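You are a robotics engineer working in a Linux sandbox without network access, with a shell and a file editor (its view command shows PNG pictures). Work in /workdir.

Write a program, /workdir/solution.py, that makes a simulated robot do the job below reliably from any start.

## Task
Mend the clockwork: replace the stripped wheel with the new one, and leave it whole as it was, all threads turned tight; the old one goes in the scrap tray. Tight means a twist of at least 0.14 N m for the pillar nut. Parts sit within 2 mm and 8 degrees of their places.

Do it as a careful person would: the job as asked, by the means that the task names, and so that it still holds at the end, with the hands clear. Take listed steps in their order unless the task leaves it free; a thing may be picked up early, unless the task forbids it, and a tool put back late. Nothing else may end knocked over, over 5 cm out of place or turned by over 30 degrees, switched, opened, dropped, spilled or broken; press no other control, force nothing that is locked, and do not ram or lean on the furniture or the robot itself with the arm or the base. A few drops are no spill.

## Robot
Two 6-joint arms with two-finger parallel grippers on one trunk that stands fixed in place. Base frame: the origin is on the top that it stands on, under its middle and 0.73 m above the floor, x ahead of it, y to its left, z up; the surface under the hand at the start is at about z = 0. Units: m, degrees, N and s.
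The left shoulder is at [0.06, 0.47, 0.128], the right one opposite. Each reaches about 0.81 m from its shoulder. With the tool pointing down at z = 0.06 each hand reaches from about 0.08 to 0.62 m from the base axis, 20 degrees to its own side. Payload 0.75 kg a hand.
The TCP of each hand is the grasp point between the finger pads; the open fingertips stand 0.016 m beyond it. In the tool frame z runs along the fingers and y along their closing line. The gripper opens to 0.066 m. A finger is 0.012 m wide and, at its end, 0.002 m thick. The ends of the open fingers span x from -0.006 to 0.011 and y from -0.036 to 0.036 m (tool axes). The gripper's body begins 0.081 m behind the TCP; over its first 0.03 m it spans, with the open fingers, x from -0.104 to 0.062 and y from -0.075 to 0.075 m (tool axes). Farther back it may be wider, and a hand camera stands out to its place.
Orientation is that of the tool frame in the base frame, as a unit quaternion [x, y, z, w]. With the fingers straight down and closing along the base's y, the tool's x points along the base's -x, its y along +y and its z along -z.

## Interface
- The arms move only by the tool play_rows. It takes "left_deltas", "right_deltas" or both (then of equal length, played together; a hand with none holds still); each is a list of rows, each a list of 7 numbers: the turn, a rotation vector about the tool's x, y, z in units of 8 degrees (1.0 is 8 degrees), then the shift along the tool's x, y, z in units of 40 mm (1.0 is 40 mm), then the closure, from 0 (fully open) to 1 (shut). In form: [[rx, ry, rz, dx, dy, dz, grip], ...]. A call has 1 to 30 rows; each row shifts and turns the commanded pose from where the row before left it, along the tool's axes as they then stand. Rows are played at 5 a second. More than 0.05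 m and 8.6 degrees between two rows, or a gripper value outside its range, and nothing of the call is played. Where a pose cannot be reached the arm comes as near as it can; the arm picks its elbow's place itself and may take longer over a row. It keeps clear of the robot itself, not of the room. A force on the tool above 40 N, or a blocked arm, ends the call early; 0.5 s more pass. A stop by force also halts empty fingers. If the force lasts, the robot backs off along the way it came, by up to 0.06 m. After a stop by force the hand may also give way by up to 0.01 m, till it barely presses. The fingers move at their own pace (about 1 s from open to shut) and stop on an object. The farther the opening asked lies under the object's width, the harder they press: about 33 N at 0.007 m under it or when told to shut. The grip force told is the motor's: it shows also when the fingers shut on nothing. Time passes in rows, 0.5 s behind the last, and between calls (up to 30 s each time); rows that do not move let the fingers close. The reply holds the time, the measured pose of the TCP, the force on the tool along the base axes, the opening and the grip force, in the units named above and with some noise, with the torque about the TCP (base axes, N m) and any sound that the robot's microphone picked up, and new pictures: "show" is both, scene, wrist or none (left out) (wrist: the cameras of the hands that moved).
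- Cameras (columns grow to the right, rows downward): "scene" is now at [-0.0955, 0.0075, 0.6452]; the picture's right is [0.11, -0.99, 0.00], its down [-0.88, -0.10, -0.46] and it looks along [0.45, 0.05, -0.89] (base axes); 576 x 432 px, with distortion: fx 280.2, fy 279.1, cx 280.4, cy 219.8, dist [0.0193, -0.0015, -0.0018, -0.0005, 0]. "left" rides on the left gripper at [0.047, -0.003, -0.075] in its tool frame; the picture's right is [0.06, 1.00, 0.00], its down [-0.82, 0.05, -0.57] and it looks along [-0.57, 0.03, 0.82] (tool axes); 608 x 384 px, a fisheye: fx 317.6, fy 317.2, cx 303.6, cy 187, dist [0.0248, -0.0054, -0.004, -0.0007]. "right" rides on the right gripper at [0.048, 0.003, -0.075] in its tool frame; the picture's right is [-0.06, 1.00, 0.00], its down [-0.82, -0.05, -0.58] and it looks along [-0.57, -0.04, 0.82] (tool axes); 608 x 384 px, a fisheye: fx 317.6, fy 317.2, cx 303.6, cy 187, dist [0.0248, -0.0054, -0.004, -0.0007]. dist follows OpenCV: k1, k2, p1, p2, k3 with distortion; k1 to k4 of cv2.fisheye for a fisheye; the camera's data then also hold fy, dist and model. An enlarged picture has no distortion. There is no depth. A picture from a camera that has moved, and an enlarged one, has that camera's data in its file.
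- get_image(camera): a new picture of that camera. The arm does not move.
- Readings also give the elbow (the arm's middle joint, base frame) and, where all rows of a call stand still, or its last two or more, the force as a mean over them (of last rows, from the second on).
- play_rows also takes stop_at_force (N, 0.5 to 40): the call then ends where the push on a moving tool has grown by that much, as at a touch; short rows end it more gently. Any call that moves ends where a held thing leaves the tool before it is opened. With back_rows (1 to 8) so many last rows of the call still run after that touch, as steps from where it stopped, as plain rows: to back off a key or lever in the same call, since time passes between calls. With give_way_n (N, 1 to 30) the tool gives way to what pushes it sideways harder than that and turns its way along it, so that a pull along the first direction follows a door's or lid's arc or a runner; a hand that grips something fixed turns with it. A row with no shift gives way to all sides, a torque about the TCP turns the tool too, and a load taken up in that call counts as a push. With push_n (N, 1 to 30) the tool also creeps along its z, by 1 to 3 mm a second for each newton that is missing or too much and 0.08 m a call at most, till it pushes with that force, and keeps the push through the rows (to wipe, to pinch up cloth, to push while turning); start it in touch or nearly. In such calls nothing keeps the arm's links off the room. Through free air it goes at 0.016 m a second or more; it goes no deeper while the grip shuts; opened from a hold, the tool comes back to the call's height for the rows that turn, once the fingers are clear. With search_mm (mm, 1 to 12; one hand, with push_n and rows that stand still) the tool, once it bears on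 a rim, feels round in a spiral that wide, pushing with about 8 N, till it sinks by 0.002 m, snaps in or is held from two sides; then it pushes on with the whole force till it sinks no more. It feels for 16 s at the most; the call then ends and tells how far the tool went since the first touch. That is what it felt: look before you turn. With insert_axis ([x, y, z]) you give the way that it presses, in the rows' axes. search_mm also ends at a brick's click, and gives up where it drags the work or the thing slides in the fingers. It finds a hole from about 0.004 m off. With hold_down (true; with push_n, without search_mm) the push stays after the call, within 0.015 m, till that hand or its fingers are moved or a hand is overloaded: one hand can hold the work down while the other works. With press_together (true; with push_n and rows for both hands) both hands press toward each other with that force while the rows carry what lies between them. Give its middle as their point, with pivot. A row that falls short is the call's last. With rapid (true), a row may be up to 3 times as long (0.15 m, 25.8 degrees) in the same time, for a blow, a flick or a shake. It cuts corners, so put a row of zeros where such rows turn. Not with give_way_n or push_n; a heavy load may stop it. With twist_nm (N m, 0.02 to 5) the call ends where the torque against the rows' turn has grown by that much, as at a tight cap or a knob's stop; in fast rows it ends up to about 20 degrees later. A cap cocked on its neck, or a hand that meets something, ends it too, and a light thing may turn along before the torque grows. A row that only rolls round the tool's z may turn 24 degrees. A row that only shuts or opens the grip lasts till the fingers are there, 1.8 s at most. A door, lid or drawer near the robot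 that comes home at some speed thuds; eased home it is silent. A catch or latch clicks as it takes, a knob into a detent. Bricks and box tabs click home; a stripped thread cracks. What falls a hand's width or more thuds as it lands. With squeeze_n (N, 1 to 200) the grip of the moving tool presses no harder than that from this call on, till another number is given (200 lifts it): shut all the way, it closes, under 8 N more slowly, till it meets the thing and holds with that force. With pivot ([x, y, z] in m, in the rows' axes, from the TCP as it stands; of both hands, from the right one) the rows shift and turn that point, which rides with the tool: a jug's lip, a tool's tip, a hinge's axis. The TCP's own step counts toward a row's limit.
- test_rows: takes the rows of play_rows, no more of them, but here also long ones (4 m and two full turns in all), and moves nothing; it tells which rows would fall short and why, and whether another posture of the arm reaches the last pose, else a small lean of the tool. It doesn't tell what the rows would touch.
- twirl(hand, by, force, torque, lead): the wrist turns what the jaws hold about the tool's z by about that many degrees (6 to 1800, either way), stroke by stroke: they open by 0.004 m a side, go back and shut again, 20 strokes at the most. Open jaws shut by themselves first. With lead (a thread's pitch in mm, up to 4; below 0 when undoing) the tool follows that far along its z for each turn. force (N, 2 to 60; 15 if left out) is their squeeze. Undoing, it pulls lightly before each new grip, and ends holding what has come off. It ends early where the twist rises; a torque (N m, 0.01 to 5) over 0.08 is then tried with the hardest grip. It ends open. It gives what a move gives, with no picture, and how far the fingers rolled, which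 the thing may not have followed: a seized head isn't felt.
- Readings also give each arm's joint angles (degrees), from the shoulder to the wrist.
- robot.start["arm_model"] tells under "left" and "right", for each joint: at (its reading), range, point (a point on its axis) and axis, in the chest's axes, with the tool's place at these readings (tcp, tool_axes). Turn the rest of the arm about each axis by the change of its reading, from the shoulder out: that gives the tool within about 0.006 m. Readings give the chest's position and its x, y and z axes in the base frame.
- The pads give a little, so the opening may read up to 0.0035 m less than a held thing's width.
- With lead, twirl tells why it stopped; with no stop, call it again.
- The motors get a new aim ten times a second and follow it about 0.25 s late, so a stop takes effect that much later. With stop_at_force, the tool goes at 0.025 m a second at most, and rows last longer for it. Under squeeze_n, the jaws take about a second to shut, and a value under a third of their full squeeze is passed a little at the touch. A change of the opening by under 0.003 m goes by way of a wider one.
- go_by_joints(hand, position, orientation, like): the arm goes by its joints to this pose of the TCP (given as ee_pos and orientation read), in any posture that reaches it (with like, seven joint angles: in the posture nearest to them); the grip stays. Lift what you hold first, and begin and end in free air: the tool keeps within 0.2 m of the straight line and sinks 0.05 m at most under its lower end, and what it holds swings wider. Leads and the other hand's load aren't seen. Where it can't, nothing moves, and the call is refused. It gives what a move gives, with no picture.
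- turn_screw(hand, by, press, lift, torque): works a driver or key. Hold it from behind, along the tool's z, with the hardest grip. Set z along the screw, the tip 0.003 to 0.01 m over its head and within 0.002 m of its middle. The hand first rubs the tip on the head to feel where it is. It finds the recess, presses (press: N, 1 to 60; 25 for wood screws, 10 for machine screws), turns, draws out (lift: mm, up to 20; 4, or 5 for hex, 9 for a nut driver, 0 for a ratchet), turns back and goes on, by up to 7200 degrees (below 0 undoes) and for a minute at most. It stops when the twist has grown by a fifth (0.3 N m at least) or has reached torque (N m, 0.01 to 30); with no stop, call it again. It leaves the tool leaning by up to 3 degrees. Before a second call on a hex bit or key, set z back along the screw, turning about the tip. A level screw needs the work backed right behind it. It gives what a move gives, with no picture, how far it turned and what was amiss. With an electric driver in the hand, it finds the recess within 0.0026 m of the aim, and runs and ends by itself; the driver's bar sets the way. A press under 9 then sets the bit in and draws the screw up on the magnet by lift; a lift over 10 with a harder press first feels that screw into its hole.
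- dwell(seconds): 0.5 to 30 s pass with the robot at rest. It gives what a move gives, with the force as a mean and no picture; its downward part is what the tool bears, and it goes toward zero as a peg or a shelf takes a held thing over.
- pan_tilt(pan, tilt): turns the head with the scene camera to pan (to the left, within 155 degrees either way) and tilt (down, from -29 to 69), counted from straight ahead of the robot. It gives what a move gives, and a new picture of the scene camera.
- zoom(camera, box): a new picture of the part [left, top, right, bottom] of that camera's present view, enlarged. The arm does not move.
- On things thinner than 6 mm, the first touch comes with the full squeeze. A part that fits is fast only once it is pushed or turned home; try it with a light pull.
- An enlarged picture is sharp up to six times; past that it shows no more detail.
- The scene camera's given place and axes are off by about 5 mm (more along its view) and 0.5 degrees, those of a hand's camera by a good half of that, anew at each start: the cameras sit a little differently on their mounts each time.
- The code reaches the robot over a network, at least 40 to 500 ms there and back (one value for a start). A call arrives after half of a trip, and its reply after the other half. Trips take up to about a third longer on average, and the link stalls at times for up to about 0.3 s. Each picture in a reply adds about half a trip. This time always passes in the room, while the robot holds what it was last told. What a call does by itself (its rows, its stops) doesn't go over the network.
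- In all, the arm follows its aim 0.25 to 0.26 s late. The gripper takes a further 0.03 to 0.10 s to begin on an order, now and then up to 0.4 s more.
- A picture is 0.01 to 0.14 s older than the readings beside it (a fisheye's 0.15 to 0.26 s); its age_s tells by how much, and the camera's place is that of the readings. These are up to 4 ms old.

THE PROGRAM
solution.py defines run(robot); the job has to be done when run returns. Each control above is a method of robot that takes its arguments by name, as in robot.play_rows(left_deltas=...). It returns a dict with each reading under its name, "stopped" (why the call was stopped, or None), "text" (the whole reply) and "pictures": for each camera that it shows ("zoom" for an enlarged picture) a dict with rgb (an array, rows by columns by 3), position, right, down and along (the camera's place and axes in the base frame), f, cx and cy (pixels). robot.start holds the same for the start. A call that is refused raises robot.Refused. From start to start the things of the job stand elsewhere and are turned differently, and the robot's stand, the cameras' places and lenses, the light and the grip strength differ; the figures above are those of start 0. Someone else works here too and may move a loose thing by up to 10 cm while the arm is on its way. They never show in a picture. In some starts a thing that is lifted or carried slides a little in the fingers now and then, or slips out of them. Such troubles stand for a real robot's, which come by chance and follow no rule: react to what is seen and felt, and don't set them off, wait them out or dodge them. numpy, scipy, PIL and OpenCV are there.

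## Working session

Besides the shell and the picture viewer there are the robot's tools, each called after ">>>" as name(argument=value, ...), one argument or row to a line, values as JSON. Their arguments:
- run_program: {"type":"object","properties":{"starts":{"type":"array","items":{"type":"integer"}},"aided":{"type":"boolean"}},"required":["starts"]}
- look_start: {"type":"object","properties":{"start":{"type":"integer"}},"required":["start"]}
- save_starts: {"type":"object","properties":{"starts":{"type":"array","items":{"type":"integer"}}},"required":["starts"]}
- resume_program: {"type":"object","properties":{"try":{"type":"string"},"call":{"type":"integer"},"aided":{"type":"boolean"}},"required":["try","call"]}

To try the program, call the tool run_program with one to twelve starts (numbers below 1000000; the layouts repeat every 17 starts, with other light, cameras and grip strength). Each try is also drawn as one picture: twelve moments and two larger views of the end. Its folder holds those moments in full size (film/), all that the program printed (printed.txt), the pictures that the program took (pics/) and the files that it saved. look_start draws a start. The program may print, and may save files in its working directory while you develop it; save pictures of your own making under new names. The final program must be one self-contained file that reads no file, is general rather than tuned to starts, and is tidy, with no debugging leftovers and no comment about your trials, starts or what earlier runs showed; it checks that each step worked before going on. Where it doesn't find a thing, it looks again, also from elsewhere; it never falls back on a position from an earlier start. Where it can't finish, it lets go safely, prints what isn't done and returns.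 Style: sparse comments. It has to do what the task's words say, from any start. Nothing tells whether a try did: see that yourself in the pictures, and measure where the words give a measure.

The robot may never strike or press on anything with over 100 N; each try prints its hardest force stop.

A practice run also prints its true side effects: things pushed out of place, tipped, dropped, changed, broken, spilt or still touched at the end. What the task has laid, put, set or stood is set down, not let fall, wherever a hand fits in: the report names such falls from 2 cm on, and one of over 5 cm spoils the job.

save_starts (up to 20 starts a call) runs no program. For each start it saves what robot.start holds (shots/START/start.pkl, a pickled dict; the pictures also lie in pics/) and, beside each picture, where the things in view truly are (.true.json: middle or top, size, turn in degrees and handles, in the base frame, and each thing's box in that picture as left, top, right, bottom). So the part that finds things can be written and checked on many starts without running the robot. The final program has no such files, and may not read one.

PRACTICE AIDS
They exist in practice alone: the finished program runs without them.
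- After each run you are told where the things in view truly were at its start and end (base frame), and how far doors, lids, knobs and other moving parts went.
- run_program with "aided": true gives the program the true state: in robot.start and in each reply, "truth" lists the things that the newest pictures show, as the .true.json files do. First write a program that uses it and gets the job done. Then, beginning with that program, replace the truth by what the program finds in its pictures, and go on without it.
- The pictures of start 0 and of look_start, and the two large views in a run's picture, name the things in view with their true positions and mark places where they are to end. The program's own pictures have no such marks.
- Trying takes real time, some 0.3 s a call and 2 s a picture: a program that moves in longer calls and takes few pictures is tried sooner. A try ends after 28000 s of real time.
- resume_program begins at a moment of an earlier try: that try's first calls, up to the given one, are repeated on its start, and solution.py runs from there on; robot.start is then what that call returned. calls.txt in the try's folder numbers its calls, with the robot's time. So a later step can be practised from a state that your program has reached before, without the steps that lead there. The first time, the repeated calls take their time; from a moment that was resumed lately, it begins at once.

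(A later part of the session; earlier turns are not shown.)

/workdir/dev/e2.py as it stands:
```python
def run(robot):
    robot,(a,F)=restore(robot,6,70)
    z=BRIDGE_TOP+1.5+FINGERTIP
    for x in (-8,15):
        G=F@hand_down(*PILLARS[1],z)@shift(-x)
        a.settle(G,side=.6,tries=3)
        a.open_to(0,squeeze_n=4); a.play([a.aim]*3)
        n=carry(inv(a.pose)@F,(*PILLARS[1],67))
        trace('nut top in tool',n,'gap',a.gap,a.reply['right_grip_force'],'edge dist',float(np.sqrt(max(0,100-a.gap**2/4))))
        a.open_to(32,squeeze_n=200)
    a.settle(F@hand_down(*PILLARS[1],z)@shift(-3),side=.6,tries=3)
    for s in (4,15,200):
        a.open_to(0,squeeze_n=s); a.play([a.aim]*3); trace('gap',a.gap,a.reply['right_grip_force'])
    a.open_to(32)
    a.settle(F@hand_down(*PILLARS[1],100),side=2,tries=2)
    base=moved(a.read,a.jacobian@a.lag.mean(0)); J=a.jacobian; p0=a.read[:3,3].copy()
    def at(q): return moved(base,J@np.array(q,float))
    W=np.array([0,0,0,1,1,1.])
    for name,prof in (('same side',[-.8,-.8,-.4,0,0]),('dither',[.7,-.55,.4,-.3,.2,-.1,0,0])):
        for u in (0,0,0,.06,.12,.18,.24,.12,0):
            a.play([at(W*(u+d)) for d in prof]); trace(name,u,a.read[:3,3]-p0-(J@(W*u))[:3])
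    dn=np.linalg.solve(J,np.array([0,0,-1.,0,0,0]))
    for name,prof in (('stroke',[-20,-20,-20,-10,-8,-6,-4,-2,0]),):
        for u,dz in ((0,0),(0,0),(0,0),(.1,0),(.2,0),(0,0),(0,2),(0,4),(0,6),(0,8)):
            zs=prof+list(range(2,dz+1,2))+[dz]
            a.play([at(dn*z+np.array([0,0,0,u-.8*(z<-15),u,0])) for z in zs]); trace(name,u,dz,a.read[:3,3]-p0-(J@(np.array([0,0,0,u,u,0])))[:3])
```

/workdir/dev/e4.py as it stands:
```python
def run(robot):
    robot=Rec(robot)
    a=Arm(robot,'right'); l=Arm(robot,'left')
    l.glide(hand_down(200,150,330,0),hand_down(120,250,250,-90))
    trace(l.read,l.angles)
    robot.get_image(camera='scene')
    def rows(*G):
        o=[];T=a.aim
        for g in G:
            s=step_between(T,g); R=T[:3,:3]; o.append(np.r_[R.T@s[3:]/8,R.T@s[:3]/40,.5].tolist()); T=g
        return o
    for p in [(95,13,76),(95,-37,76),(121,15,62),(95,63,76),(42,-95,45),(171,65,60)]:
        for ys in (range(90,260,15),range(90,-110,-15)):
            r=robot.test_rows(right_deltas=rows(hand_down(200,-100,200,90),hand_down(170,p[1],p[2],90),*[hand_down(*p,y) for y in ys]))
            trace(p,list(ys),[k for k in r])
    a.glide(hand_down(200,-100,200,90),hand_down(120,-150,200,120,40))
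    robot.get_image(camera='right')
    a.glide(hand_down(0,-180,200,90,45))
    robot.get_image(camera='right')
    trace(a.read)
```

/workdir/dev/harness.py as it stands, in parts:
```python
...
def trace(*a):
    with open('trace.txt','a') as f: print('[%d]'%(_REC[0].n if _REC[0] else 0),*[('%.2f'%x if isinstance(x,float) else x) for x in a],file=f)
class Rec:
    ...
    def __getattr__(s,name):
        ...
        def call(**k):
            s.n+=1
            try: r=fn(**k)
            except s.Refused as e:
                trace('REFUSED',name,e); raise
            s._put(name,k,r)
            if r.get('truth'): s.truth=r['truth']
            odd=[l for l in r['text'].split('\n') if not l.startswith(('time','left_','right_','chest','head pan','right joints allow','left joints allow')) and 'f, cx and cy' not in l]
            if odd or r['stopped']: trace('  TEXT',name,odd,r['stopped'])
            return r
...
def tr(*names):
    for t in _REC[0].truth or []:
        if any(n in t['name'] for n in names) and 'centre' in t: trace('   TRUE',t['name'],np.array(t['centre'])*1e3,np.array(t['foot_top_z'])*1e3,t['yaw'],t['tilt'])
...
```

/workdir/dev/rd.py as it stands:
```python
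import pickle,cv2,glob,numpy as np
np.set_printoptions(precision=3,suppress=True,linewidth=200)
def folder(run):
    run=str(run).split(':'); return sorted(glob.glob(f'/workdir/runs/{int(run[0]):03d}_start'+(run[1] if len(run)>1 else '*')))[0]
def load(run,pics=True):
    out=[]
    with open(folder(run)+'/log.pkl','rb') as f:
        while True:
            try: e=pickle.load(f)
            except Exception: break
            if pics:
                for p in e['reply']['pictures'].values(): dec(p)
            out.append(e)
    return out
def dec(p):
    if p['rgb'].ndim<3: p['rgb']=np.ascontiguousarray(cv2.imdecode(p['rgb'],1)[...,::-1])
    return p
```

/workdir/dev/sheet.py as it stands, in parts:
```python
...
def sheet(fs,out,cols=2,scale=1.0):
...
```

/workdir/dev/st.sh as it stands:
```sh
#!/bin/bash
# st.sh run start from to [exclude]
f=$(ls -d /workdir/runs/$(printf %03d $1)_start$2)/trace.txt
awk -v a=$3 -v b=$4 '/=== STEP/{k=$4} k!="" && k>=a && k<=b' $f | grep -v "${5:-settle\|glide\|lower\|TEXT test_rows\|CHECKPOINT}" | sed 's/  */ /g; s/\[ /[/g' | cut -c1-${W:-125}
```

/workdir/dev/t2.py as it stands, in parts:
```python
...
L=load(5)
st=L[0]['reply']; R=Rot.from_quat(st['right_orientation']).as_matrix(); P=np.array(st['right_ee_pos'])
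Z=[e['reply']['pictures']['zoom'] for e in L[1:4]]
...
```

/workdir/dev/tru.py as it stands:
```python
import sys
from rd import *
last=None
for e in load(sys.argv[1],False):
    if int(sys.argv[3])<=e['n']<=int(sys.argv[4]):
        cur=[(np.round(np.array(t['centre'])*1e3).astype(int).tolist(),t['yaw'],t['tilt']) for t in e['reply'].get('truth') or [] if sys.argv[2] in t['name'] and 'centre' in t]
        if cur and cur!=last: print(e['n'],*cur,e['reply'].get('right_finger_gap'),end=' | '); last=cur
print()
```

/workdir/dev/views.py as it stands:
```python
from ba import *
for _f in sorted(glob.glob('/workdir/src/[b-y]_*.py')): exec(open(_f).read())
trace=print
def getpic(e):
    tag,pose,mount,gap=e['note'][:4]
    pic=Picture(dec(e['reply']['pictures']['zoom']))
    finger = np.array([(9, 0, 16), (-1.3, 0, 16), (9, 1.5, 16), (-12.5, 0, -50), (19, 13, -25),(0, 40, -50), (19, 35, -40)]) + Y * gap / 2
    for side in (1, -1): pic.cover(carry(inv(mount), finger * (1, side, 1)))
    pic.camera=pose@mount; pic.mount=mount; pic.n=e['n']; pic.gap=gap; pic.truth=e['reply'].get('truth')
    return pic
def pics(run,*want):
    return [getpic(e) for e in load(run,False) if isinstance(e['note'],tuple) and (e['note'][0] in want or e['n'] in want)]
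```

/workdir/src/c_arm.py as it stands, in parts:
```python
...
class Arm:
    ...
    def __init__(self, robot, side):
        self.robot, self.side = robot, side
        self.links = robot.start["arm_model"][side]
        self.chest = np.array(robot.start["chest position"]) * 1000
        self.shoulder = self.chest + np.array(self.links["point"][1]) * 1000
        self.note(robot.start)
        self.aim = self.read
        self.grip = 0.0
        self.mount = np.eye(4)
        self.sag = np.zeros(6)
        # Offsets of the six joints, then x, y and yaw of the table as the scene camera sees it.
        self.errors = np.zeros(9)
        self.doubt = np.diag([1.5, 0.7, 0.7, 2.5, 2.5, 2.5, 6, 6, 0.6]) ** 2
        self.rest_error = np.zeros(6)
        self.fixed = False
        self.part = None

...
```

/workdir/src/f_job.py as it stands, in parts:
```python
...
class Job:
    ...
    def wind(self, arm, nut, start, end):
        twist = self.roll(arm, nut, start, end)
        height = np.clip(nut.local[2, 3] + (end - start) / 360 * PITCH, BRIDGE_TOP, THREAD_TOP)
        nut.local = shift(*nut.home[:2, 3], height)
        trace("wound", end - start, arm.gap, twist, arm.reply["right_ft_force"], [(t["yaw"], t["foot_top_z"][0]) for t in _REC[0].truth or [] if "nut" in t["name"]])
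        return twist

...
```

```bash
cd /workdir && W=170 dev/st.sh 21 28 2 2 "TEXT test_rows\|CHECKPOINT\|closed" | tail -42; cd dev; python3 tru.py 21:28 nut 170 190
```

```text
[142] settle [0.39 -1. -1.04 -0.14 -0.21 -0.18] 1.07 [-0.09 -1.65 -0.26 -0.12 -0.08 -0.09]
[143] settle [-0.3 -0.89 -0.96 -0.08 0.05 0.07] 0.94 [-0.09 -1.65 -0.19 -0.09 -0.08 -0.13]
[145] wound 324 17.50 -0.09 [2.4, 10.0, 3.9] [(129.0, 0.061), (18.0, 0.0)]
[147] settle [2.77 -1.31 -0.92 -0.14 -0.05 -1.15] 3.06 [-0.09 -1.65 -0.19 -0.09 -0.08 -0.13]
[148] settle [0.09 0.03 -0.92 0.13 0.64 -0.24] 0.09 [-0.09 -1.65 -0.19 -0.11 -0.04 -0.05]
[150] wound 324 17.50 -0.12 [0.8, 7.7, 5.3] [(85.0, 0.061), (18.0, 0.0)]
[152] settle [3.53 -0.61 -2.04 -0.09 0.21 -0.74] 3.59 [-0.09 -1.65 -0.19 -0.11 -0.04 -0.05]
[153] settle [0.17 1.73 -1.94 0.33 -0.01 0.16] 1.74 [-0.09 -1.65 -0.19 -0.11 -0.15 -0.09]
[154] settle [-0.42 -1.73 -1.81 -0.57 0.18 -0.02] 1.78 [-0.09 -1.59 -0.19 -0.08 -0.02 -0.1 ]
[155] settle [-0.02 0.88 -1.13 0.17 -0.02 0.24] 0.88 [-0.09 -1.56 -0.19 -0.1 -0.11 -0.15]
[156] settle [0.54 0.12 -0.6 -0.07 -0.12 -0.02] 0.56 [-0.09 -1.52 -0.19 -0.12 -0.09 -0.15]
[158] wound 324 17.50 -0.12 [1.2, 8.9, 4.7] [(40.0, 0.062), (18.0, 0.0)]
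[160] settle [2.95 -1.54 -0.42 -0.17 0.28 -1.14] 3.32 [-0.09 -1.52 -0.19 -0.12 -0.09 -0.15]
[161] settle [-0.29 0.28 -0.39 0.18 -0.02 -0.16] 0.40 [-0.07 -1.52 -0.19 -0.15 -0.12 -0.07]
[163] wound 324 17.50 -0.13 [0.5, 8.7, 3.1] [(-5.0, 0.063), (18.0, 0.0)]
[165] settle [2.31 -1.62 1.59 -0.1 0.37 -0.75] 2.82 [-0.07 -1.52 -0.19 -0.15 -0.12 -0.07]
[166] settle [0.85 1.04 1.7 0.41 0.08 -0.01] 1.35 [-0.1 -1.54 -0.19 -0.12 -0.12 -0.1 ]
[167] settle [-1.41 -0.81 1.37 -0.04 0.63 0.31] 1.62 [-0.1 -1.6 -0.19 -0.03 -0.08 -0.2 ]
[168] settle [-0.09 1.25 0.97 0.48 0.17 0.16] 1.26 [-0.1 -1.64 -0.19 -0.04 -0.17 -0.23]
[170] wound 324 17.50 -0.06 [1.1, 4.8, 0.3] [(-50.0, 0.063), (18.0, 0.0)]
[172] settle [3.03 -0.87 1. 0.02 -0.03 -0.98] 3.15 [-0.1 -1.64 -0.19 -0.04 -0.17 -0.23]
[173] settle [-0.23 1.35 0.07 0.6 0.83 0.1 ] 1.37 [-0.1 -1.66 -0.19 -0.02 -0.3 -0.27]
[174] settle [-0.3 -1.14 0.19 -0.24 0.03 -0.01] 1.17 [-0.1 -1.66 -0.19 -0.01 -0.17 -0.26]
[176] wound 324 18.40 -0.10 [1.4, 12.3, 5.8] [(-86.0, 0.069), (18.0, 0.0)]
[178] settle [0.91 -2.47 -4.49 -0.73 0.16 -0.89] 2.63 [-0.1 -1.66 -0.19 -0.01 -0.17 -0.26]
[179] settle [-0.23 -0.88 -3.84 -0.34 0.44 -0.32] 0.91 [-0.1 -1.52 -0.19 -0.01 -0.08 -0.16]
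[180] settle [-0.01 0.53 -2.63 0.07 0.23 0.01] 0.53 [-0.1 -1.43 -0.19 -0.05 -0.13 -0.13]
[181] settle [0.2 1.05 1.05 0.48 0.17 0.01] 1.07 [-0.1 -1.47 -0.19 -0.04 -0.2 -0.14]
[182] settle [-0.32 -1.67 0.38 -0.26 0.37 -0.01] 1.70 [-0.1 -1.48 -0.19 -0.04 -0.07 -0.14]
[183] settle [-0.18 0.25 0.55 0.13 0.47 0.08] 0.30 [-0.1 -1.48 -0.19 -0.02 -0.01 -0.14]
[185] TROUBLE the fingers missed the near nut
[185] TRUE new wheel [77. -252. 17.] [-13. 46.] 92.00 38
[185] TRUE fourth wheel [180. 44. 40.] [19. 61.] -90.00 1
[185] TRUE escape wheel [171. 26. 40.] [19. 61.] -90.00 1
[185] TRUE blue anchor [173. 12. 40.] [19. 61.] -91.00 1
[185] TRUE train bridge [163. 26. 57.] [55. 59.] -90.00 1
[185] TRUE pillar nut [158. 66. 44.] [31. 57.] -28.00 89
[185] TRUE pillar nut [206. -91. 5.] [0. 9.] 18.00 0
[185] TRUE stripped wheel [171. 65. 40.] [19. 61.] -90.00 1
[185] TRUE arbor block [110. -183. 9.] [0. 18.] -53.00 0
[185] TRUE scrap tray [35. 285. 11.] [0. 22.] -119.00 0
[187] glide [129.9 -287.87 328.14] 68.82 [-0.58 -0.5 -0.85 -0.18 0.1 -0.86] [-1. -1. -1. -1. 1. -1.]
170 ([145, 64, 68], -50.0, 1) ([206, -91, 5], 18.0, 0) 0.0175 | 171 ([145, 64, 68], -49.0, 0) ([206, -91, 5], 18.0, 0) 0.0356 | 176 ([147, 66, 74], -86.0, 0) ([206, -91, 5], 18.0, 0) 0.0184 | 177 ([158, 66, 44], -28.0, 89) ([206, -91, 5], 18.0, 0) 0.0365 | 
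```

```bash
cd /workdir && W=200 dev/st.sh 21 36 20 20 "TEXT test_rows\|CHECKPOINT" | head -30; cd dev; python3 tru.py 21:36 block 0 720;  python3 tru.py 21:36 frame 0 900; python3 tru.py 21:36 nut 690 770
```

```text
[691] === STEP 20 put_back far nut
[692] easiest 0 [209.69 -186.22 18.39] 94.36 0.87 25.59
[694] glide [207.96 -184.79 62.75] 94.33 [0.23 0.13 0.5 0.25 -1.18 -1.05] [-1. 1. 1. 1. -1. -1.]
[695] see far nut 0.64 [0.29 0.65 1.19 0.13 -0.02 -0.09] [210.37 -188.91 1.03] 0.99 4.27
[695] settle [2.05 -1. -29.13 -0.64 -0.14 -0.07] 2.28 [0.49 -0.61 0.24 0.14 -1.09 -0.56]
[696] settle [1.18 0.49 -14.68 -0.34 0.15 -0.29] 1.27 [0.49 -0.43 0.12 0.08 -1.04 -0.45]
[697] settle [-0.78 -0.41 -4.54 0.28 0.32 -0.16] 0.88 [0.49 -0.36 0.12 0.16 -0.97 -0.48]
[698] settle [-0.06 0.93 -1.02 -0.21 0.44 -0.19] 0.93 [0.49 -0.36 0.1 0.18 -1. -0.48]
[699] see far nut 0.57 [0.06 0.17 -1.16 -0.09 0.01 -0.02] [210.44 -188.74 -0.13] 0.91 4.25
[700] settle [0.01 1.07 -16.16 -0.47 0.44 -0.21] 1.07 [0.49 -0.36 0.1 0.18 -1. -0.48]
[701] settle [-3.94 0.8 -14.46 -0.63 0.59 0.43] 4.02 [0.59 -0.12 0.1 0.26 -1.24 -0.5 ]
[702] settle [-0.15 0.12 -15.77 -0.92 -0.23 -0.38] 0.19 [0.59 -0.12 0.1 0.33 -1.25 -0.45]
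[703] settle [-4.4 0.38 -14.27 -1. -0.16 0.27] 4.41 [0.72 0.12 0.1 0.37 -1.49 -0.35]
[704] settle [-0.35 -0.41 -16.06 -0.39 0.37 -0.04] 0.54 [0.69 0.12 0.1 0.41 -1.55 -0.39]
[705] settle [-4.23 -0.54 -14.56 -0.46 0.43 -0.05] 4.27 [0.8 0.36 0.1 0.43 -1.75 -0.22]
[706] settle [-0.57 -1.07 -15.55 -0.66 -0.78 0.12] 1.21 [0.8 0.36 0.1 0.34 -1.73 -0.14]
[707] settle [-4.61 -1.22 -14.24 -0.71 0.51 0.11] 4.77 [0.96 0.6 0.32 0.39 -1.97 -0.05]
[708] settle [-0.63 -1.88 -15.84 -0.37 0.05 0.12] 1.99 [0.97 0.6 0.32 0.33 -1.97 -0.03]
[709] TEXT play_rows ['stops so far: 1, the hardest at 45 N', 'stopped in row 5 (right hand): the force on the tool passed its limit at 45 N (the readings are from after the stop); the commanded pose 
[709] TROUBLE the right arm was stopped: stopped in row 5 (right hand): the force on the tool passed its limit at 45 N (the readings are from after the stop); the commanded pose is now the measured on
[709] TRUE new wheel [171. -35. 40.] [19. 61.] 0.00 0
[709] TRUE fourth wheel [180. -56. 40.] [19. 61.] -90.00 0
[709] TRUE escape wheel [171. -75. 40.] [19. 61.] -90.00 1
[709] TRUE blue anchor [173. -89. 40.] [19. 61.] -90.00 1
[709] TRUE train bridge [162. -74. 57.] [55. 58.] -90.00 0
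[709] TRUE pillar nut [145. -37. 63.] [58. 67.] 71.00 0
[709] TRUE pillar nut [207. -189. 5.] [0. 9.] 122.00 0
[709] TRUE stripped wheel [36. 138. 25.] [4. 45.] -89.00 1
[709] TRUE arbor block [113. -204. 15.] [-1. 31.] 167.00 5
[709] TRUE scrap tray [36. 138. 11.] [0. 22.] -92.00 0
0 ([116, -305, 9], -124.0, 0) 0.066 | 503 ([104, -303, 18], -138.0, 7) 0.0036 | 504 ([82, -285, 28], -171.0, 17) 0.0036 | 505 ([82, -285, 28], -171.0, 16) None | 507 ([111, -204, 9], 165.0, 0) 0.0036 | 701 ([115, -204, 25], 165.0, 13) 0.0357 | 702 ([112, -204, 9], 165.0, 0) 0.0357 | 703 ([116, -204, 26], 165.0, 14) 0.036 | 704 ([112, -204, 9], 166.0, 0) 0.0357 | 705 ([116, -204, 25], 165.0, 13) 0.0357 | 706 ([112, -203, 9], 166.0, 0) 0.036 | 707 ([116, -204, 26], 166.0, 14) 0.036 | 708 ([112, -203, 10], 166.0, 0) 0.0357 | 709 ([113, -204, 15], 167.0, 5) 0.036 | 710 ([114, -206, 17], 169.0, 6) 0.0357 | 711 ([114, -208, 9], 170.0, 0) 0.0357 | 
0 ([171, -35, 43], -90.0, 0) 0.066 | 884 ([171, -35, 44], -90.0, 1) 0.0177 | 886 ([171, -35, 43], -90.0, 0) 0.0177 | 
690 ([145, -37, 63], 71.0, 0) ([207, -189, 5], 122.0, 0) 0.0438 | 733 ([145, -37, 63], 71.0, 0) ([206, -189, 5], 122.0, 0) 0.0 | 734 ([145, -37, 63], 71.0, 0) ([216, -184, 5], 122.0, 0) 0.0357 | 736 ([145, -37, 63], 71.0, 0) ([216, -185, 5], 122.0, 0) 0.036 | 752 ([145, -37, 63], 71.0, 0) ([216, -186, 18], 122.0, 1) 0.0177 | 753 ([145, -37, 63], 71.0, 0) ([215, -187, 36], 122.0, 1) 0.0177 | 756 ([145, -37, 63], 71.0, 0) ([178, -115, 103], 112.0, 1) 0.0177 | 758 ([145, -37, 63], 71.0, 0) ([179, -112, 102], 113.0, 2) 0.0177 | 759 ([145, -37, 63], 71.0, 0) ([179, -111, 87], 112.0, 1) 0.0177 | 760 ([145, -37, 63], 71.0, 0) ([179, -111, 85], 112.0, 1) 0.0177 | 762 ([145, -37, 63], 71.0, 0) ([178, -112, 78], 112.0, 2) 0.0177 | 763 ([145, -37, 63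], 71.0, 0) ([179, -112, 74], 112.0, 2) 0.0177 | 764 ([145, -37, 63], 71.0, 0) ([178, -112, 70], 112.0, 2) 0.0177 | 765 ([145, -37, 63], 72.0, 0) ([179, -111, 68], 112.0, 0) 0.0177 | 766 ([145, -37, 63], 72.0, 0) ([179, -111, 68], 113.0, 0) 0.0177 | 
```

```bash
cd /workdir && W=190 dev/st.sh 21 36 22 23 "TEXT test_rows\|CHECKPOINT\|settle\|glide\|lower\|closed\|held\|TRUE [^pb]" | awk 'NR>8' | head -64; cd dev;  python3 tru.py 21:36 frame 880 1300
```

```text
[746] TEXT play_rows ['stops so far: 1, the hardest at 45 N'] None
[747] TEXT play_rows ['stops so far: 1, the hardest at 45 N'] None
[748] TEXT play_rows ['stops so far: 1, the hardest at 45 N'] None
[749] TEXT play_rows ['stops so far: 1, the hardest at 45 N'] None
[750] TEXT play_rows ['stops so far: 1, the hardest at 45 N'] None
[751] TEXT play_rows ['stops so far: 1, the hardest at 45 N'] None
[752] TEXT play_rows ['stops so far: 1, the hardest at 45 N'] None
[753] TEXT play_rows ['stops so far: 1, the hardest at 45 N'] None
[755] easiest 0 [181.86 -109.19 84.42] 90.05 0.24 81.45
[756] TEXT play_rows ['stops so far: 1, the hardest at 45 N'] None
[757] fix 0.59 [0.54 -0.46 0.65 0.05 0.36 -0.11]
[758] TEXT play_rows ['stops so far: 1, the hardest at 45 N'] None
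[759] TEXT play_rows ['stops so far: 1, the hardest at 45 N'] None
[760] TEXT play_rows ['stops so far: 1, the hardest at 45 N'] None
[761] fix 0.56 [-0.37 -0.01 -0.33 0.1 -0.11 -0.05]
[762] TEXT play_rows ['stops so far: 1, the hardest at 45 N'] None
[763] TEXT play_rows ['stops so far: 1, the hardest at 45 N'] None
[764] TEXT play_rows ['stops so far: 1, the hardest at 45 N'] None
[765] TEXT play_rows ['stops so far: 1, the hardest at 45 N'] None
[766] TEXT play_rows ['stops so far: 1, the hardest at 45 N'] None
[766] inserted far nut -0.53
[766] TRUE pillar nut [145. -37. 63.] [58. 67.] 72.00 0
[766] TRUE pillar nut [179. -111. 68.] [63. 72.] 113.00 0
[767] TEXT play_rows ['stops so far: 1, the hardest at 45 N'] None
[768] TEXT play_rows ['stops so far: 1, the hardest at 45 N'] None
[770] stroke ends [-90, 234]
[771] TEXT play_rows ['stops so far: 1, the hardest at 45 N'] None
[772] TEXT play_rows ['stops so far: 1, the hardest at 45 N'] None
[773] TEXT play_rows ['stops so far: 1, the hardest at 45 N'] None
[774] TEXT play_rows ['stops so far: 1, the hardest at 45 N'] None
[775] TEXT play_rows ['stops so far: 1, the hardest at 45 N'] None
[776] TEXT play_rows ['stops so far: 1, the hardest at 45 N'] None
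[776] wound -324 18.00 0.06 [1.4, 4.9, 3.0] [(72.0, 0.058), (158.0, 0.063)]
[777] TEXT play_rows ['stops so far: 1, the hardest at 45 N'] None
[778] TEXT play_rows ['stops so far: 1, the hardest at 45 N'] None
[779] TEXT play_rows ['stops so far: 1, the hardest at 45 N'] None
[780] TEXT play_rows ['stops so far: 1, the hardest at 45 N'] None
[781] TEXT play_rows ['stops so far: 1, the hardest at 45 N'] None
[781] wound -324 18.00 0.04 [3.1, 5.1, 3.3] [(72.0, 0.058), (-157.0, 0.062)]
[782] TEXT play_rows ['stops so far: 1, the hardest at 45 N'] None
[783] TEXT play_rows ['stops so far: 1, the hardest at 45 N'] None
[784] TEXT play_rows ['stops so far: 1, the hardest at 45 N'] None
[785] TEXT play_rows ['stops so far: 1, the hardest at 45 N'] None
[786] TEXT play_rows ['stops so far: 1, the hardest at 45 N'] None
[786] wound -324 18.00 0.16 [1.3, 2.8, 3.6] [(71.0, 0.058), (-112.0, 0.061)]
[787] TEXT play_rows ['stops so far: 1, the hardest at 45 N'] None
[788] TEXT play_rows ['stops so far: 1, the hardest at 45 N'] None
[789] TEXT play_rows ['stops so far: 1, the hardest at 45 N'] None
[790] TEXT play_rows ['stops so far: 1, the hardest at 45 N'] None
[791] TEXT play_rows ['stops so far: 1, the hardest at 45 N'] None
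[791] wound -324 18.00 0.12 [0.6, 2.6, 1.5] [(71.0, 0.058), (-67.0, 0.06)]
[792] TEXT play_rows ['stops so far: 1, the hardest at 45 N'] None
[793] TEXT play_rows ['stops so far: 1, the hardest at 45 N'] None
[794] TEXT play_rows ['stops so far: 1, the hardest at 45 N'] None
[795] TEXT play_rows ['stops so far: 1, the hardest at 45 N'] None
[796] TEXT play_rows ['stops so far: 1, the hardest at 45 N'] None
[797] TEXT play_rows ['stops so far: 1, the hardest at 45 N'] None
[797] wound -324 18.00 0.12 [2.8, 5.7, 1.7] [(71.0, 0.058), (-22.0, 0.06)]
[798] TEXT play_rows ['stops so far: 1, the hardest at 45 N'] None
[799] TEXT play_rows ['stops so far: 1, the hardest at 45 N'] None
[800] TEXT play_rows ['stops so far: 1, the hardest at 45 N'] None
[801] TEXT play_rows ['stops so far: 1, the hardest at 45 N'] None
[802] TEXT play_rows ['stops so far: 1, the hardest at 45 N'] None
[802] wound -324 18.00 0.08 [1.5, 3.1, 3.0] [(71.0, 0.058), (23.0, 0.059)]
880 ([171, -35, 43], -90.0, 0) 0.0183 | 884 ([171, -35, 44], -90.0, 1) 0.0177 | 886 ([171, -35, 43], -90.0, 0) 0.0177 | 956 ([168, -35, 46], -90.0, 6) 0.0357 | 957 ([167, -35, 48], -90.0, 9) 0.0354 | 958 ([165, -35, 50], -90.0, 12) 0.0357 | 959 ([163, -35, 52], -90.0, 16) 0.0357 | 960 ([161, -35, 53], -90.0, 19) 0.0357 | 961 ([157, -35, 56], -90.0, 25) 0.036 | 963 ([165, -37, 56], -95.0, 26) 0.036 | 964 ([180, -39, 45], -97.0, 4) 0.036 | 965 ([181, -39, 45], -97.0, 4) 0.036 | 967 ([179, -38, 45], -97.0, 4) 0.0189 | 968 ([180, -39, 45], -97.0, 4) 0.0189 | 994 ([178, -34, 45], -96.0, 5) 0.0198 | 997 ([178, -34, 45], -95.0, 5) 0.0192 | 1004 ([178, -35, 45], -95.0, 5) 0.0183 | 1006 ([178, -34, 45], -96.0, 5) 0.0183 | 1007 ([178, -35, 45], -96.0, 5) 0.018 | 1009 ([177, -34, 45], -96.0, 4) 0.018 | 1010 ([178, -34, 45], -96.0, 4) 0.018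 | 1013 ([178, -35, 45], -96.0, 4) 0.018 | 1020 ([179, -35, 45], -97.0, 4) 0.018 | 1022 ([180, -36, 45], -97.0, 4) 0.018 | 1047 ([183, -36, 45], -95.0, 4) 0.006 | 1072 ([185, -37, 45], -93.0, 4) 0.0069 | 1095 ([185, -38, 42], -91.0, 16) 0.006 | 1096 ([185, -35, 43], -90.0, 16) 0.018 | 1110 ([185, -35, 42], -90.0, 16) 0.018 | 1117 ([185, -36, 42], -90.0, 16) 0.0051 | 1132 ([186, -35, 43], -90.0, 16) 0.0183 | 1139 ([187, -35, 41], -89.0, 16) 0.0183 | 1141 ([188, -35, 42], -88.0, 16) 0.0057 | 1172 ([189, -35, 42], -87.0, 16) 0.0072 | 1200 ([190, -35, 42], -87.0, 16) 0.006 | 
```

```bash
cd /workdir && sed -i "s/'right joints allow','left joints allow')/'right joints allow','left joints allow','stops so far')/" dev/harness.py; cat > dev/tr.sh <<'EOF'
#!/bin/bash
# tr.sh run start fromcall tocall [exclude]
f=$(ls -d /workdir/runs/$(printf %03d $1)_start$2)/trace.txt
awk -v a=$3 -v b=$4 '{n=substr($1,2)+0} n>=a && n<=b' $f | grep -v "stops so far\|TEXT test_rows .'every\|CHECKPOINT" | grep -v "${5:-settle\|glide\|lower\|closed}" | sed 's/  */ /g; s/\[ /[/g' | cut -c1-${W:-150}
EOF
chmod +x dev/tr.sh; dev/tr.sh 21 36 803 889 "settle\|glide\|closed\|TRUE [^p]"; dev/tr.sh 21 36 940 962 "closed"
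```

```text
[807] wound -151.00 18.00 0.08 [0.0, -3.1, -0.2] [(71.0, 0.058), (-119.0, 0.059)]
[808] wound -18.00 18.00 0.08 [-1.1, -4.2, -0.1] [(71.0, 0.058), (-137.0, 0.059)]
[809] wound -18.00 18.00 0.11 [0.2, -1.6, 0.1] [(71.0, 0.058), (-155.0, 0.059)]
[810] wound -18.00 18.00 0.08 [1.6, 2.0, 1.3] [(71.0, 0.058), (-173.0, 0.059)]
[811] wound -18.00 18.00 0.09 [0.9, 1.3, 2.2] [(71.0, 0.058), (169.0, 0.059)]
[812] wound -18.00 18.00 0.12 [1.7, 0.3, 2.4] [(71.0, 0.058), (151.0, 0.059)]
[813] wound -18.00 18.00 0.15 [2.9, 4.8, 3.5] [(71.0, 0.058), (134.0, 0.058)]
[814] wound -18.00 18.00 0.21 [1.1, 3.6, 2.4] [(71.0, 0.058), (115.0, 0.058)]
[815] wound -18.00 18.00 0.30 [2.2, 4.5, 2.8] [(71.0, 0.058), (100.0, 0.058)]
[835] tightened 0.11 [0. 0.18 0.24 0.22 0.27 0.25 0.26 0.28 0.32] 9 0.32
[835] TRUE pillar nut [145. -37. 63.] [58. 67.] 71.00 0
[835] TRUE pillar nut [179. -111. 63.] [58. 67.] 94.00 0
[839] fix 0.57 [-0.05 -0.22 -0.1 0.18 0.25 0.21]
[839] see far nut 0.52 [0.26 -0.48 1.79 0.02 0.14 0.06] [182.38 -111.85 60.19] 0.15 0.11
[839] off [0.26 -0.48 1.79] 0.15 0.06
[840] easiest 0 [182.42 -108.26 78.69] 90.11 0.15 75.46
[843] fix 0.63 [0.29 0.39 -0.08 -0.23 -0.2 0.07]
[846] fix 0.62 [-0.15 -0.06 -0.32 -0.13 -0.06 -0.03]
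[851] stroke ends [-90, 234]
[856] wound 324 17.40 -0.16 [1.1, 3.3, 5.2] [(72.0, 0.058), (30.0, 0.059)]
[861] wound 324 17.70 -0.16 [1.8, 4.7, 1.5] [(72.0, 0.058), (-14.0, 0.06)]
[866] wound 324 17.70 -0.15 [1.0, 2.9, 2.5] [(72.0, 0.058), (-59.0, 0.06)]
[871] wound 324 17.70 -0.05 [0.9, 1.5, 4.4] [(72.0, 0.058), (-104.0, 0.061)]
[876] wound 324 17.70 -0.11 [1.8, 4.4, 3.6] [(72.0, 0.058), (-149.0, 0.062)]
[881] wound 180 17.70 -0.13 [0.4, -0.3, -0.6] [(72.0, 0.058), (22.0, 0.062)]
[883] held far nut 0.59 [0.48 -0.17 0.52 -0.04 0.49 -1.35] 0.63 [-2.32 -0.27 3.63 -0.1 -7.06 -0.68] 17.70
[883] fix 0.54 [0.21 0.6 0.17 -0.14 0.29 -0.09]
[885] held far nut 0.60 [-0.15 -0. 0.39 -0.02 0.49 0.31] 0.62 [-2.42 -0.11 3.35 -0.04 -4.55 -0.37] 17.70
[885] fix 0.53 [0.1 -0.89 -2.77 0.62 0.05 0.01]
[885] free by 0.03
[886] lower [-0.02 0.81 2.77 -0.3 -0.06 -0.16] 2.50 2.77 [0.1, -1.2, 5.6]
[887] lower [-0.02 0.81 2.77 -0.3 -0.06 -0.16] 2.50 0.00 [0.4, -2.7, 10.4]
[889] TROUBLE the far nut is still on its thread
[889] TRUE pillar nut [145. -37. 63.] [58. 67.] 72.00 0
[889] TRUE pillar nut [179. -111. 67.] [62. 71.] 22.00 0
[940] wound -18 18.00 0.09 [-1.0, -3.5, -0.6] [(72.0, 0.058), (139.0, 0.059)]
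[941] wound -18 18.00 0.10 [-0.5, -4.4, -0.2] [(72.0, 0.058), (121.0, 0.059)]
[942] wound -18 18.00 0.07 [-0.2, -4.2, -0.7] [(72.0, 0.058), (103.0, 0.059)]
[943] wound -18 18.00 0.14 [-1.1, -2.7, -0.3] [(72.0, 0.058), (85.0, 0.059)]
[944] wound -18 18.00 0.08 [-0.3, -5.1, 0.0] [(72.0, 0.058), (67.0, 0.059)]
[945] wound -18 18.00 0.12 [0.3, 0.2, 0.4] [(72.0, 0.058), (50.0, 0.059)]
[946] wound -18 18.00 0.15 [-0.5, -0.9, -0.5] [(72.0, 0.058), (32.0, 0.059)]
[947] wound -18 18.00 0.11 [-0.3, 0.4, 1.5] [(72.0, 0.058), (14.0, 0.059)]
[948] wound -18 18.00 0.15 [1.1, 3.5, 3.2] [(72.0, 0.058), (-4.0, 0.059)]
[949] wound -18 18.00 0.13 [0.9, 4.0, 2.8] [(72.0, 0.058), (-22.0, 0.059)]
[950] wound -18 18.00 0.10 [1.6, 4.2, 1.9] [(72.0, 0.058), (-40.0, 0.059)]
[951] wound -18 18.00 0.09 [2.5, 5.0, 2.5] [(72.0, 0.058), (-58.0, 0.059)]
[952] wound -18 18.00 0.16 [2.1, 4.3, 3.1] [(72.0, 0.058), (-76.0, 0.059)]
[953] wound -18 18.00 0.14 [0.5, 1.8, 1.6] [(72.0, 0.058), (-94.0, 0.059)]
[954] wound -18 18.00 0.09 [1.2, 4.5, 3.0] [(72.0, 0.058), (-112.0, 0.059)]
[956] settle [-19.29 -3.38 -2.43 -1.69 1.62 2.5 ] 19.58 [-0.15 -0.48 -0.11 0.25 0.18 -0.16]
[957] settle [-17.29 -3.39 -4.77 -1.38 1.26 1.75] 17.61 [0.09 -0.48 -0.07 0.48 0.42 -0.23]
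[958] settle [-13.02 -3.52 -7.32 -0.82 0.91 1.41] 13.49 [0.33 -0.48 -0.01 0.67 0.66 -0.32]
[959] settle [-9.6 -3.71 -9.34 -0.57 0.41 1.27] 10.29 [0.57 -0.48 -0.01 0.73 0.9 -0.39]
[960] settle [-6.02 -3.52 -11.5 -0.26 0.05 0.92] 6.97 [0.78 -0.48 -0.01 0.72 1.14 -0.44]
[961] settle [1.19 -3.87 -14.83 -0.68 0.11 -0.1 ] 4.05 [0.7 -0.43 0.13 0.69 1.14 -0.48]
[962] settle [1.42 -3.63 -15.04 -0.54 0.32 0.16] 3.89 [0.7 -0.43 0.13 0.57 1.37 -0.52]
```

```bash
cd /workdir && W=260 dev/tr.sh 21 31 331 429 "settle\|TRUE\|lower" | awk '/fall short/{c++; if(c>3 && c%12) next} {print}' ; dev/tr.sh 21 31 589 632 "TRUE [^t]\|glide"; cd dev; python3 tru.py 21:31 train 589 635
```

```text
[331] see block 0.74 [-0.15 0.35 0.04 -0. -0.02 -0.03] [178.73 -350.38 0.52] 0.34 -11.75
[331] see fourth wheel 0.81 [0.48 -0.43 -0.22 -0.22 0.11 -0.24] [155.68 -345.89 8.19] 0.50 -0.21
[331] === STEP 12 take_off stripped wheel
[332] glide [133.39 -287.58 317.51] 68.55 [0.89 -0.81 0.45 0.04 -0.53 1.01] [1. 1. -1. 1. 1. 1.]
[333] glide [173. -33.9 126.6] -88.73 [0.42 -0.36 -1.04 -0.09 -0.14 -0.21] [1. 1. -1. 1. -1. -1.]
[334] fix 0.69 [-4.62 -7.63 -3.74 -1.08 -2.93 0.52]
[335] easiest 0 [171.48 -88.54 59.2 ] -89.36 0.00 56.00
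[337] glide [173.56 -87.8 103.04] -88.36 [0.31 -0.16 -1.77 0.1 0.64 0.18] [1. 1. -1. 1. 1. 1.]
[338] fix 0.70 [0.87 0.24 -0.07 -0.04 0.35 -0.45]
[341] fix 0.70 [0.14 -0.04 -0.35 -0.06 0.16 0.06]
[341] see stripped wheel 0.71 [-0.05 -0.09 -0.01 -0.23 0.02 0.01] [171.39 -85.03 19.19] 0.23 0.65
[345] closed stripped wheel 3.40
[348] held stripped wheel 0.62 [-0.02 0.08 -0.05 0.01 0.24 0.05] 0.65 [1.22 0.05 1.31 0.2 4.85 -0.04] 3.40
[348] === STEP 13 put_away stripped wheel
[349] TEXT test_rows ['left hand would fall short: row 2 (row 2: the arm is stretched; short by 0.008 m and 0.0 degrees; another posture of the arm reaches the last pose)'] None
[350] TEXT test_rows ['left hand would fall short: row 2 (row 2: the arm is stretched; short by 0.008 m and 0.0 degrees; another posture of the arm reaches the last pose)'] None
[351] TEXT test_rows ['left hand would fall short: row 2 (row 2: the arm is stretched; short by 0.008 m and 0.0 degrees; another posture of the arm reaches the last pose)'] None
[360] TEXT test_rows ['left hand would fall short: row 2 (row 2: the arm is stretched; short by 0.008 m and 0.0 degrees; another posture of the arm reaches the last pose)'] None
[372] TEXT test_rows ['left hand would fall short: row 2 (row 2: the arm is stretched; short by 0.008 m and 0.0 degrees; another posture of the arm reaches the last pose)'] None
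[384] TEXT test_rows ['left hand would fall short: row 2 (row 2: the arm is stretched; short by 0.008 m and 0.0 degrees; another posture of the arm reaches the last pose)'] None
[396] TEXT test_rows ['left hand would fall short: row 2 (row 2: the arm is stretched; short by 0.008 m and 0.0 degrees; another posture of the arm reaches the last pose)'] None
[402] TROUBLE the left hand cannot get there
[404] TEXT play_rows ['left hand out of reach, approached as far as the arm can: row 3 (row 3: the arm is stretched; short by 0.008 m and 0.0 degrees)'] None
[404] TROUBLE the left arm was stopped: out of reach
[406] glide [133.94 290.88 331.94] -70.39 [0.11 0.85 -0.96 -0.42 0.89 0.35] [-1. -1. -1. -1. 1. -1.]
[408] === STEP 14 put_away stripped wheel
[409] easiest 1 [34.84 119.17 44.41] -60.00 0.00 41.21
[410] glide [28.85 118.46 120.73] -62.07 [-0.18 0.64 -0.08 0.51 0.36 -0.09] [-1. 1. 1. 1. -1. -1.]
[411] held stripped wheel 0.61 [0.02 -0. 0.13 0.08 -0.08 -0.25] 0.62 [-0.15 0. 0.99 0.16 -0.06 -0.45] 3.40
[411] see scrap tray 0.76 [1.16 0.7 1.97 -0.35 -0.55 -0.41] [34.06 123.39 1.97] 0.65 -24.50
[423] set down stripped wheel [33.44 122.11 3.8 ]
[427] glide [133.66 292.96 316.8 ] -67.70 [-0.18 0.84 -1.71 -0.16 0.95 -0.33] [-1. -1. -1. -1. 1. -1.]
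[429] filled 0.05
[429] === STEP 15 put_back new wheel
[589] fix 0.71 [-0.04 -0.01 -0.12 -0.05 -0.06 0.15]
[589] see anchor 0.79 [-0.36 -0.06 -0.34 -0.87 0.43 -0.11] [174.68 -143.21 18.86] 0.98 0.53
[589] off [-0.36 -0.05 -0.34] 0.98 -0.11
[589] === STEP 19 put_back bridge
[590] easiest 0 [324.34 -259.94 13.25] 90.07 0.29 10.29
[593] see bridge 0.84 [0.74 0.28 0.05 0.08 0.13 0.18] [320.61 -242.32 -1.78] 0.15 0.25
[593] settle [2.44 -3.26 -26.73 -0.43 -0.8 -0.22] 4.07 [0.31 -0.7 0.73 0.04 -1.15 0.61]
[594] settle [0.46 -0.37 -26.14 0.37 -0.28 0.27] 0.59 [0.31 -0.7 0.73 -0.02 -1.15 0.56]
[595] settle [-0.17 -0.19 -10.32 0.32 0.01 0.04] 0.25 [0.31 -0.73 0.79 -0. -1.24 0.52]
[596] settle [0.57 0.16 -1.91 0.29 0.16 -0.16] 0.60 [0.31 -0.7 0.77 0. -1.26 0.51]
[597] see bridge 0.84 [-0.02 0.02 0.16 -0.02 0.01 -0.07] [320.59 -242.3 -1.61] 0.17 0.18
[598] settle [0.67 0.28 -8.55 0.27 0.01 -0.23] 0.73 [0.31 -0.7 0.77 0. -1.26 0.51]
[599] settle [-0.09 -0.73 -0.91 0.08 0.31 -0.11] 0.73 [0.31 -0.71 0.75 0.01 -1.18 0.5 ]
[600] lower [0.27 -0.27 -5.2 -0.01 0.22 0.05] 2.50 2.71 [0.7, 0.3, 2.2]
[601] lower [0.9 -0.17 -2.7 -0.01 0.22 0.04] 2.50 2.50 [-0.1, 1.1, 1.8]
[602] lower [1.02 0.02 -1.29 -0.01 0.22 0.03] 2.50 1.40 [-0.3, 0.0, 6.5]
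[603] lower [0.92 0.02 -1.29 -0.01 0.21 0.03] 2.50 0.00 [-2.0, -1.1, 12.7]
[605] closed bridge 24.20
[607] TEXT play_rows ['stopped in row 1 (right hand): the held thing left the tool; the commanded pose is now the measured one'] stopped in row 1 (rig
[607] TROUBLE the right arm was stopped: stopped in row 1 (right hand): the held thing left the tool; the commanded pose is now the measured one
[607] TRUE train bridge [309. -281. 2.] [0. 3.] -90.00 0
[612] part bridge [322.04 -273.44] 0.80 [320.9 -242.28 -0.37] 0.27 0.38
[612] === STEP 20 put_back bridge
[613] easiest 0 [325.48 -259.66 15. ] 90.27 0.00 11.80
[616] see bridge 0.82 [-1.32 -0.04 -1.99 0.01 -0.03 -0.05] [319.58 -242.32 -1.99] 0.03 0.22
[616] settle [1.73 -3.98 -25.31 -0.95 -0.5 -1.4 ] 4.34 [-0.16 -0.13 -0.02 -0.02 -0.2 0. ]
[617] settle [1.36 -0.75 -25.33 -0.14 -0.29 -0.11] 1.56 [-0.16 -0.13 -0.02 -0.16 -0.22 0.11]
[618] settle [-0.12 -0.2 -8.64 0.06 -0.07 -0.01] 0.23 [-0.16 -0.18 0. -0.18 -0.22 0.12]
[619] settle [-0.24 0.01 -1.07 0.46 -0.47 0.13] 0.24 [-0.16 -0.2 0. -0.18 -0.15 0.12]
[620] see bridge 0.84 [0.15 0.01 0.36 -0.08 -0.02 -0.05] [319.73 -242.31 -1.63] 0.08 0.17
[621] settle [0.04 0.03 -7.49 0.39 -0.64 0.08] 0.05 [-0.16 -0.2 0. -0.18 -0.15 0.12]
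[622] settle [-0.06 -0.66 -1.5 -0.31 0.12 -0.12] 0.66 [-0.16 -0.15 -0.03 -0.18 -0.07 0.13]
[623] lower [-1.2 0.26 -5.9 -0.22 0.03 -0.13] 2.50 2.60 [0.2, 1.5, 2.7]
[624] lower [-1.5 -0.29 -4.38 -0.31 0.11 -0.13] 2.50 1.52 [1.7, -0.3, 2.4]
[625] lower [-1.07 -0.1 -2.38 -0.32 0.1 -0.14] 2.50 2.00 [0.8, 0.2, 4.2]
[626] lower [-1.23 -0.24 -1.37 -0.41 0.02 -0.14] 2.50 1.01 [1.2, -0.1, 7.2]
[627] lower [-1.28 -0.24 -1.37 -0.41 0.18 -0.15] 2.50 -0.00 [0.9, 1.0, 10.3]
[629] closed bridge 24.20
[632] held bridge 0.81 [-0. -0.47 -0.04 -0.05 -0.07 0.73] 0.81 [-0.01 -0.49 -0.01 -0.1 -0.04 0.75] 24.20
589 ([311, -281, 2], -90.0, 0) None | 605 ([310, -281, 2], -90.0, 0) 0.0242 | 606 ([309, -281, 2], -90.0, 0) 0.0 | 629 ([311, -281, 2], -91.0, 0) 0.0242 | 630 ([311, -282, 17], -91.0, 0) 0.0242 | 631 ([310, -282, 37], -91.0, 0) 0.0242 | 632 ([311, -282, 37], -91.0, 0) None | 634 ([167, -128, 92], -91.0, 1) 0.0242 | 
```

```bash
cd /workdir/dev && python3 - <<'EOF'
from rd import *
L=load('21:31',False)
for e in L:
    if 602<=e['n']<=607 or 626<=e['n']<=631: r=e['reply']; print(e['n'],r['time'],r['right_ee_pos'],r['right_ft_force'],r['right_finger_gap'],len(e['args']['right_deltas']))
m=L[0]['reply']['arm_model']['left']; print({k:np.round(v,3).tolist() for k,v in m.items() if k!='axis'})
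for s in (31,28,35,36):
    L=load('21:%d'%s,False)
    import re
    ns={int(l[1:l.index(']')]) for l in open(folder('21:%d'%s)+'/trace.txt') if ' settle ' in l}
    F=np.array([e['reply']['right_ft_force'] for e in L if e['n'] in ns and 'right_deltas' in e['args'] and e['n']<690])
    print(s,np.percentile(F,(0,1,50,99,100),axis=0).T.round(1).tolist(), max(e['reply'].get('right_grip_force',0) for e in L))
EOF
grep -h "held" ../runs/021_start31/trace.txt | grep -v TEXT | sed 's/  */ /g; s/\[ /[/g' | awk '{print}' | cut -c1-135 | awk 'NR%2==0' | head -40
```

```text
602 890.1 [0.321, -0.258, 0.017] [-0.3, 0.0, 6.5] 0.0398 3
603 891.4 [0.3211, -0.258, 0.017] [-2.0, -1.1, 12.7] 0.04 3
604 892.6 [0.321, -0.2581, 0.0171] [2.1, -1.1, 3.0] 0.0398 2
605 893.9 [0.3216, -0.2573, 0.0172] [2.0, 0.6, -0.1] 0.0242 1
606 896.1 [0.3215, -0.258, 0.032] [0.5, -0.5, -4.7] 0.0 7
607 897.0 [0.3221, -0.2581, 0.0322] [-0.5, -0.6, 0.9] 0.0 8
626 927.9 [0.3225, -0.2579, 0.0171] [1.2, -0.1, 7.2] 0.04 3
627 929.4 [0.3225, -0.2579, 0.0171] [0.9, 1.0, 10.3] 0.04 4
628 930.6 [0.3225, -0.258, 0.0172] [2.7, 2.6, 0.3] 0.04 2
629 931.9 [0.3226, -0.2577, 0.0172] [2.6, 3.4, 0.5] 0.0242 1
630 934.1 [0.3222, -0.2584, 0.0329] [0.5, -0.6, -5.2] 0.0242 7
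631 936.4 [0.3221, -0.259, 0.0524] [0.0, 0.2, -5.5] 0.0242 8
[79] held far nut 0.64 [0.01 -0.02 -0.18 0.02 -0.27 0.66] 0.65 [0.03 -0.02 -0.34 0.05 -0.61 1.04] 17.70
[158] held near nut 0.48 [-0.65 -0.15 -0.91 -0.02 -0.86 -0.56] 0.61 [-0.36 -0.14 -2.27 -0. -2.32 -0.43] 18.70
[164] held near nut 0.45 [-0.01 -0.03 -0.05 0. -0.16 -0.18] 0.44 [-0.2 -0.04 0.06 0.01 -1.05 -0.14] 18.70
[196] held bridge 0.83 [0.01 0.01 0.11 -0.03 0.12 -0.04] 0.83 [0.01 0.01 0.14 -0.09 0.18 -0.04] 24.20
[229] held anchor 0.45 [0.07 -0.06 -0.03 -0.03 0.06 -0.33] 0.45 [0.12 -0.07 -0.2 -0.05 -0.05 -0.5 ] 3.60
[271] held escape wheel 0.58 [-0.14 -0.05 -0.03 -0.07 0.17 -0.24] 0.59 [1.79 -0.07 -0.16 0.06 4.75 -0.54] 3.40
[280] held escape wheel 0.59 [-0.1 -0.01 -0.02 -0.02 -0.13 0.23] 0.59 [-0.11 -0. -0.18 -0.04 -0.27 0.24] 3.40
[312] held fourth wheel 0.72 [0.15 -0.01 -0.06 -0.03 0.18 -0.04] 0.72 [0.23 0. -0.16 -0.05 0.26 -0.05] 3.40
[348] held stripped wheel 0.62 [-0.02 0.08 -0.05 0.01 0.24 0.05] 0.65 [1.22 0.05 1.31 0.2 4.85 -0.04] 3.40
[448] held new wheel 0.66 [0.35 -0.07 0.1 -0.04 0.04 -0.06] 0.68 [0.57 -0.11 1.98 -0.07 1.82 0.05] 3.40
[456] held new wheel 0.59 [0.01 -0.04 -0.09 0.06 -0.06 -0. ] 0.60 [0.01 -0.04 -0.21 0.09 -0.16 0.02] 3.40
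[498] held fourth wheel 0.58 [0.06 -0.04 -0.02 -0.02 0.09 0.04] 0.59 [0.07 -0.04 -0.01 -0.03 0.13 0.04] 3.40
[533] held escape wheel 0.62 [-0.21 -0.09 -0.1 -0.03 0. -0.12] 0.62 [-0.15 -0.09 -0.55 -0.02 -0.24 -0.1 ] 3.40
[540] held escape wheel 0.62 [0. 0. -0.01 0.03 -0.03 -0.09] 0.60 [0.06 -0. -0.13 0.03 -0. -0.05] 3.40
[573] held anchor 0.49 [-0.05 0.01 0.03 -0.03 -0.07 0.38] 0.50 [-0.03 -0. 0.14 -0.04 0.08 0.37] 3.60
[607] TROUBLE the right arm was stopped: stopped in row 1 (right hand): the held thing left the tool; the commanded pose is now the mea
[635] held bridge 0.55 [0.02 -0.01 -0.08 -0.04 -0.11 -0. ] 0.55 [0.02 -0.01 -0.1 -0.1 -0.14 -0. ] 24.20
[671] held near nut 0.39 [-0.2 -0.08 -0.16 0.01 -0.2 0.09] 0.40 [-0.76 -0.1 0.59 0.04 -1.67 0. ] 19.00
[678] held near nut 0.57 [-0.01 -0. -0.1 -0.01 -0.27 -0.05] 0.57 [-1.41 -0.03 1.5 -0.02 -4.44 -0.53] 19.00
[799] held far nut 0.64 [0.09 -0.01 -0.05 0.01 -0.09 0.29] 0.64 [0.19 -0.02 -0.13 0.04 0.24 0.86] 17.70Traceback (most recent call last):
  File "<stdin>", line 5, in <module>
    return _wrapfunc(a, 'round', decimals=decimals, out=out)
    return _wrapit(obj, method, *args, **kwds)
    result = getattr(arr, method)(*args, **kwds)
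numpy._core._exceptions._UFuncOutputCastingError: Cannot cast ufunc 'multiply' output from dtype('float64') to dtype('bool') with casting rule 'same_kind'
```

```bash
cd /workdir/dev && python3 - <<'EOF'
from rd import *
L=load('21:31',False)
m=L[0]['reply']['arm_model']['left']; print({k:v for k,v in m.items() if k in('point','at','range','tcp')})
for s in (31,28,35,36):
    L=load('21:%d'%s,False)
    ns={int(l[1:l.index(']')]) for l in open(folder('21:%d'%s)+'/trace.txt') if ' settle ' in l}
    F=np.array([e['reply']['right_ft_force'] for e in L if e['n'] in ns and 'right_deltas' in e['args'] and e['n']<690])
    print(s,np.percentile(F,(0,1,50,99,100),axis=0).T.round(1).tolist(), max(e['reply'].get('right_grip_force',0) for e in L))
EOF
cat > t21.py <<'EOF'
from views import *
ims=[]
for run,n,bx in [('21:36',839,(200,130)),('21:36',883,(200,250)),('21:31',158,(200,250)),('21:36',699,(200,190))]:
    p=pics(run,n)[0]; im=(255*(p.rgb/255)**.7).astype('uint8'); x,y=bx
    ims.append(im[y:y+220,x:x+220].copy())
sheet(ims,'../pics/a.png',4,1.6)
EOF
python3 t21.py
```

```text
{'at': [63.96, 48.63, 0.0, 13.13, 0.17, 119.51, 63.8], 'range': [[-175.0, 175.0], [-104.0, 70.0], [0.0, 0.0], [2.0, 178.0], [-175.0, 175.0], [-105.0, 126.0], [-175.0, 175.0]], 'point': [[0.06, 0.47, -0.048], [0.06, 0.47, 0.0], [0.06, 0.47, 0.0], [0.1761, 0.2324, 0.1536], [0.2535, 0.0741, 0.2483], [0.2921, -0.0051, 0.2956], [0.2909, -0.0031, 0.1909]], 'tcp': [0.2898, -0.0013, 0.0959]}
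31 [[-3.3, -2.2, 0.3, 3.9, 4.3], [-7.4, -4.5, 0.8, 6.7, 8.5], [-4.2, -3.2, 1.0, 3.7, 4.0]] 32.8
28 [[-2.9, -2.5, 0.7, 2.7, 2.9], [-15.9, -15.3, 3.7, 15.5, 15.7], [-5.0, -4.1, -0.3, 3.4, 3.8]] 33.7
35 [[-2.3, -2.2, 0.5, 3.8, 5.3], [-6.4, -4.6, 1.2, 7.3, 8.1], [-3.9, -3.3, 1.0, 4.3, 4.7]] 26.0
36 [[-2.6, -2.3, 0.2, 2.9, 3.1], [-7.8, -5.7, 0.7, 9.3, 10.1], [-3.5, -2.7, 0.7, 3.8, 4.1]] 33.8
```

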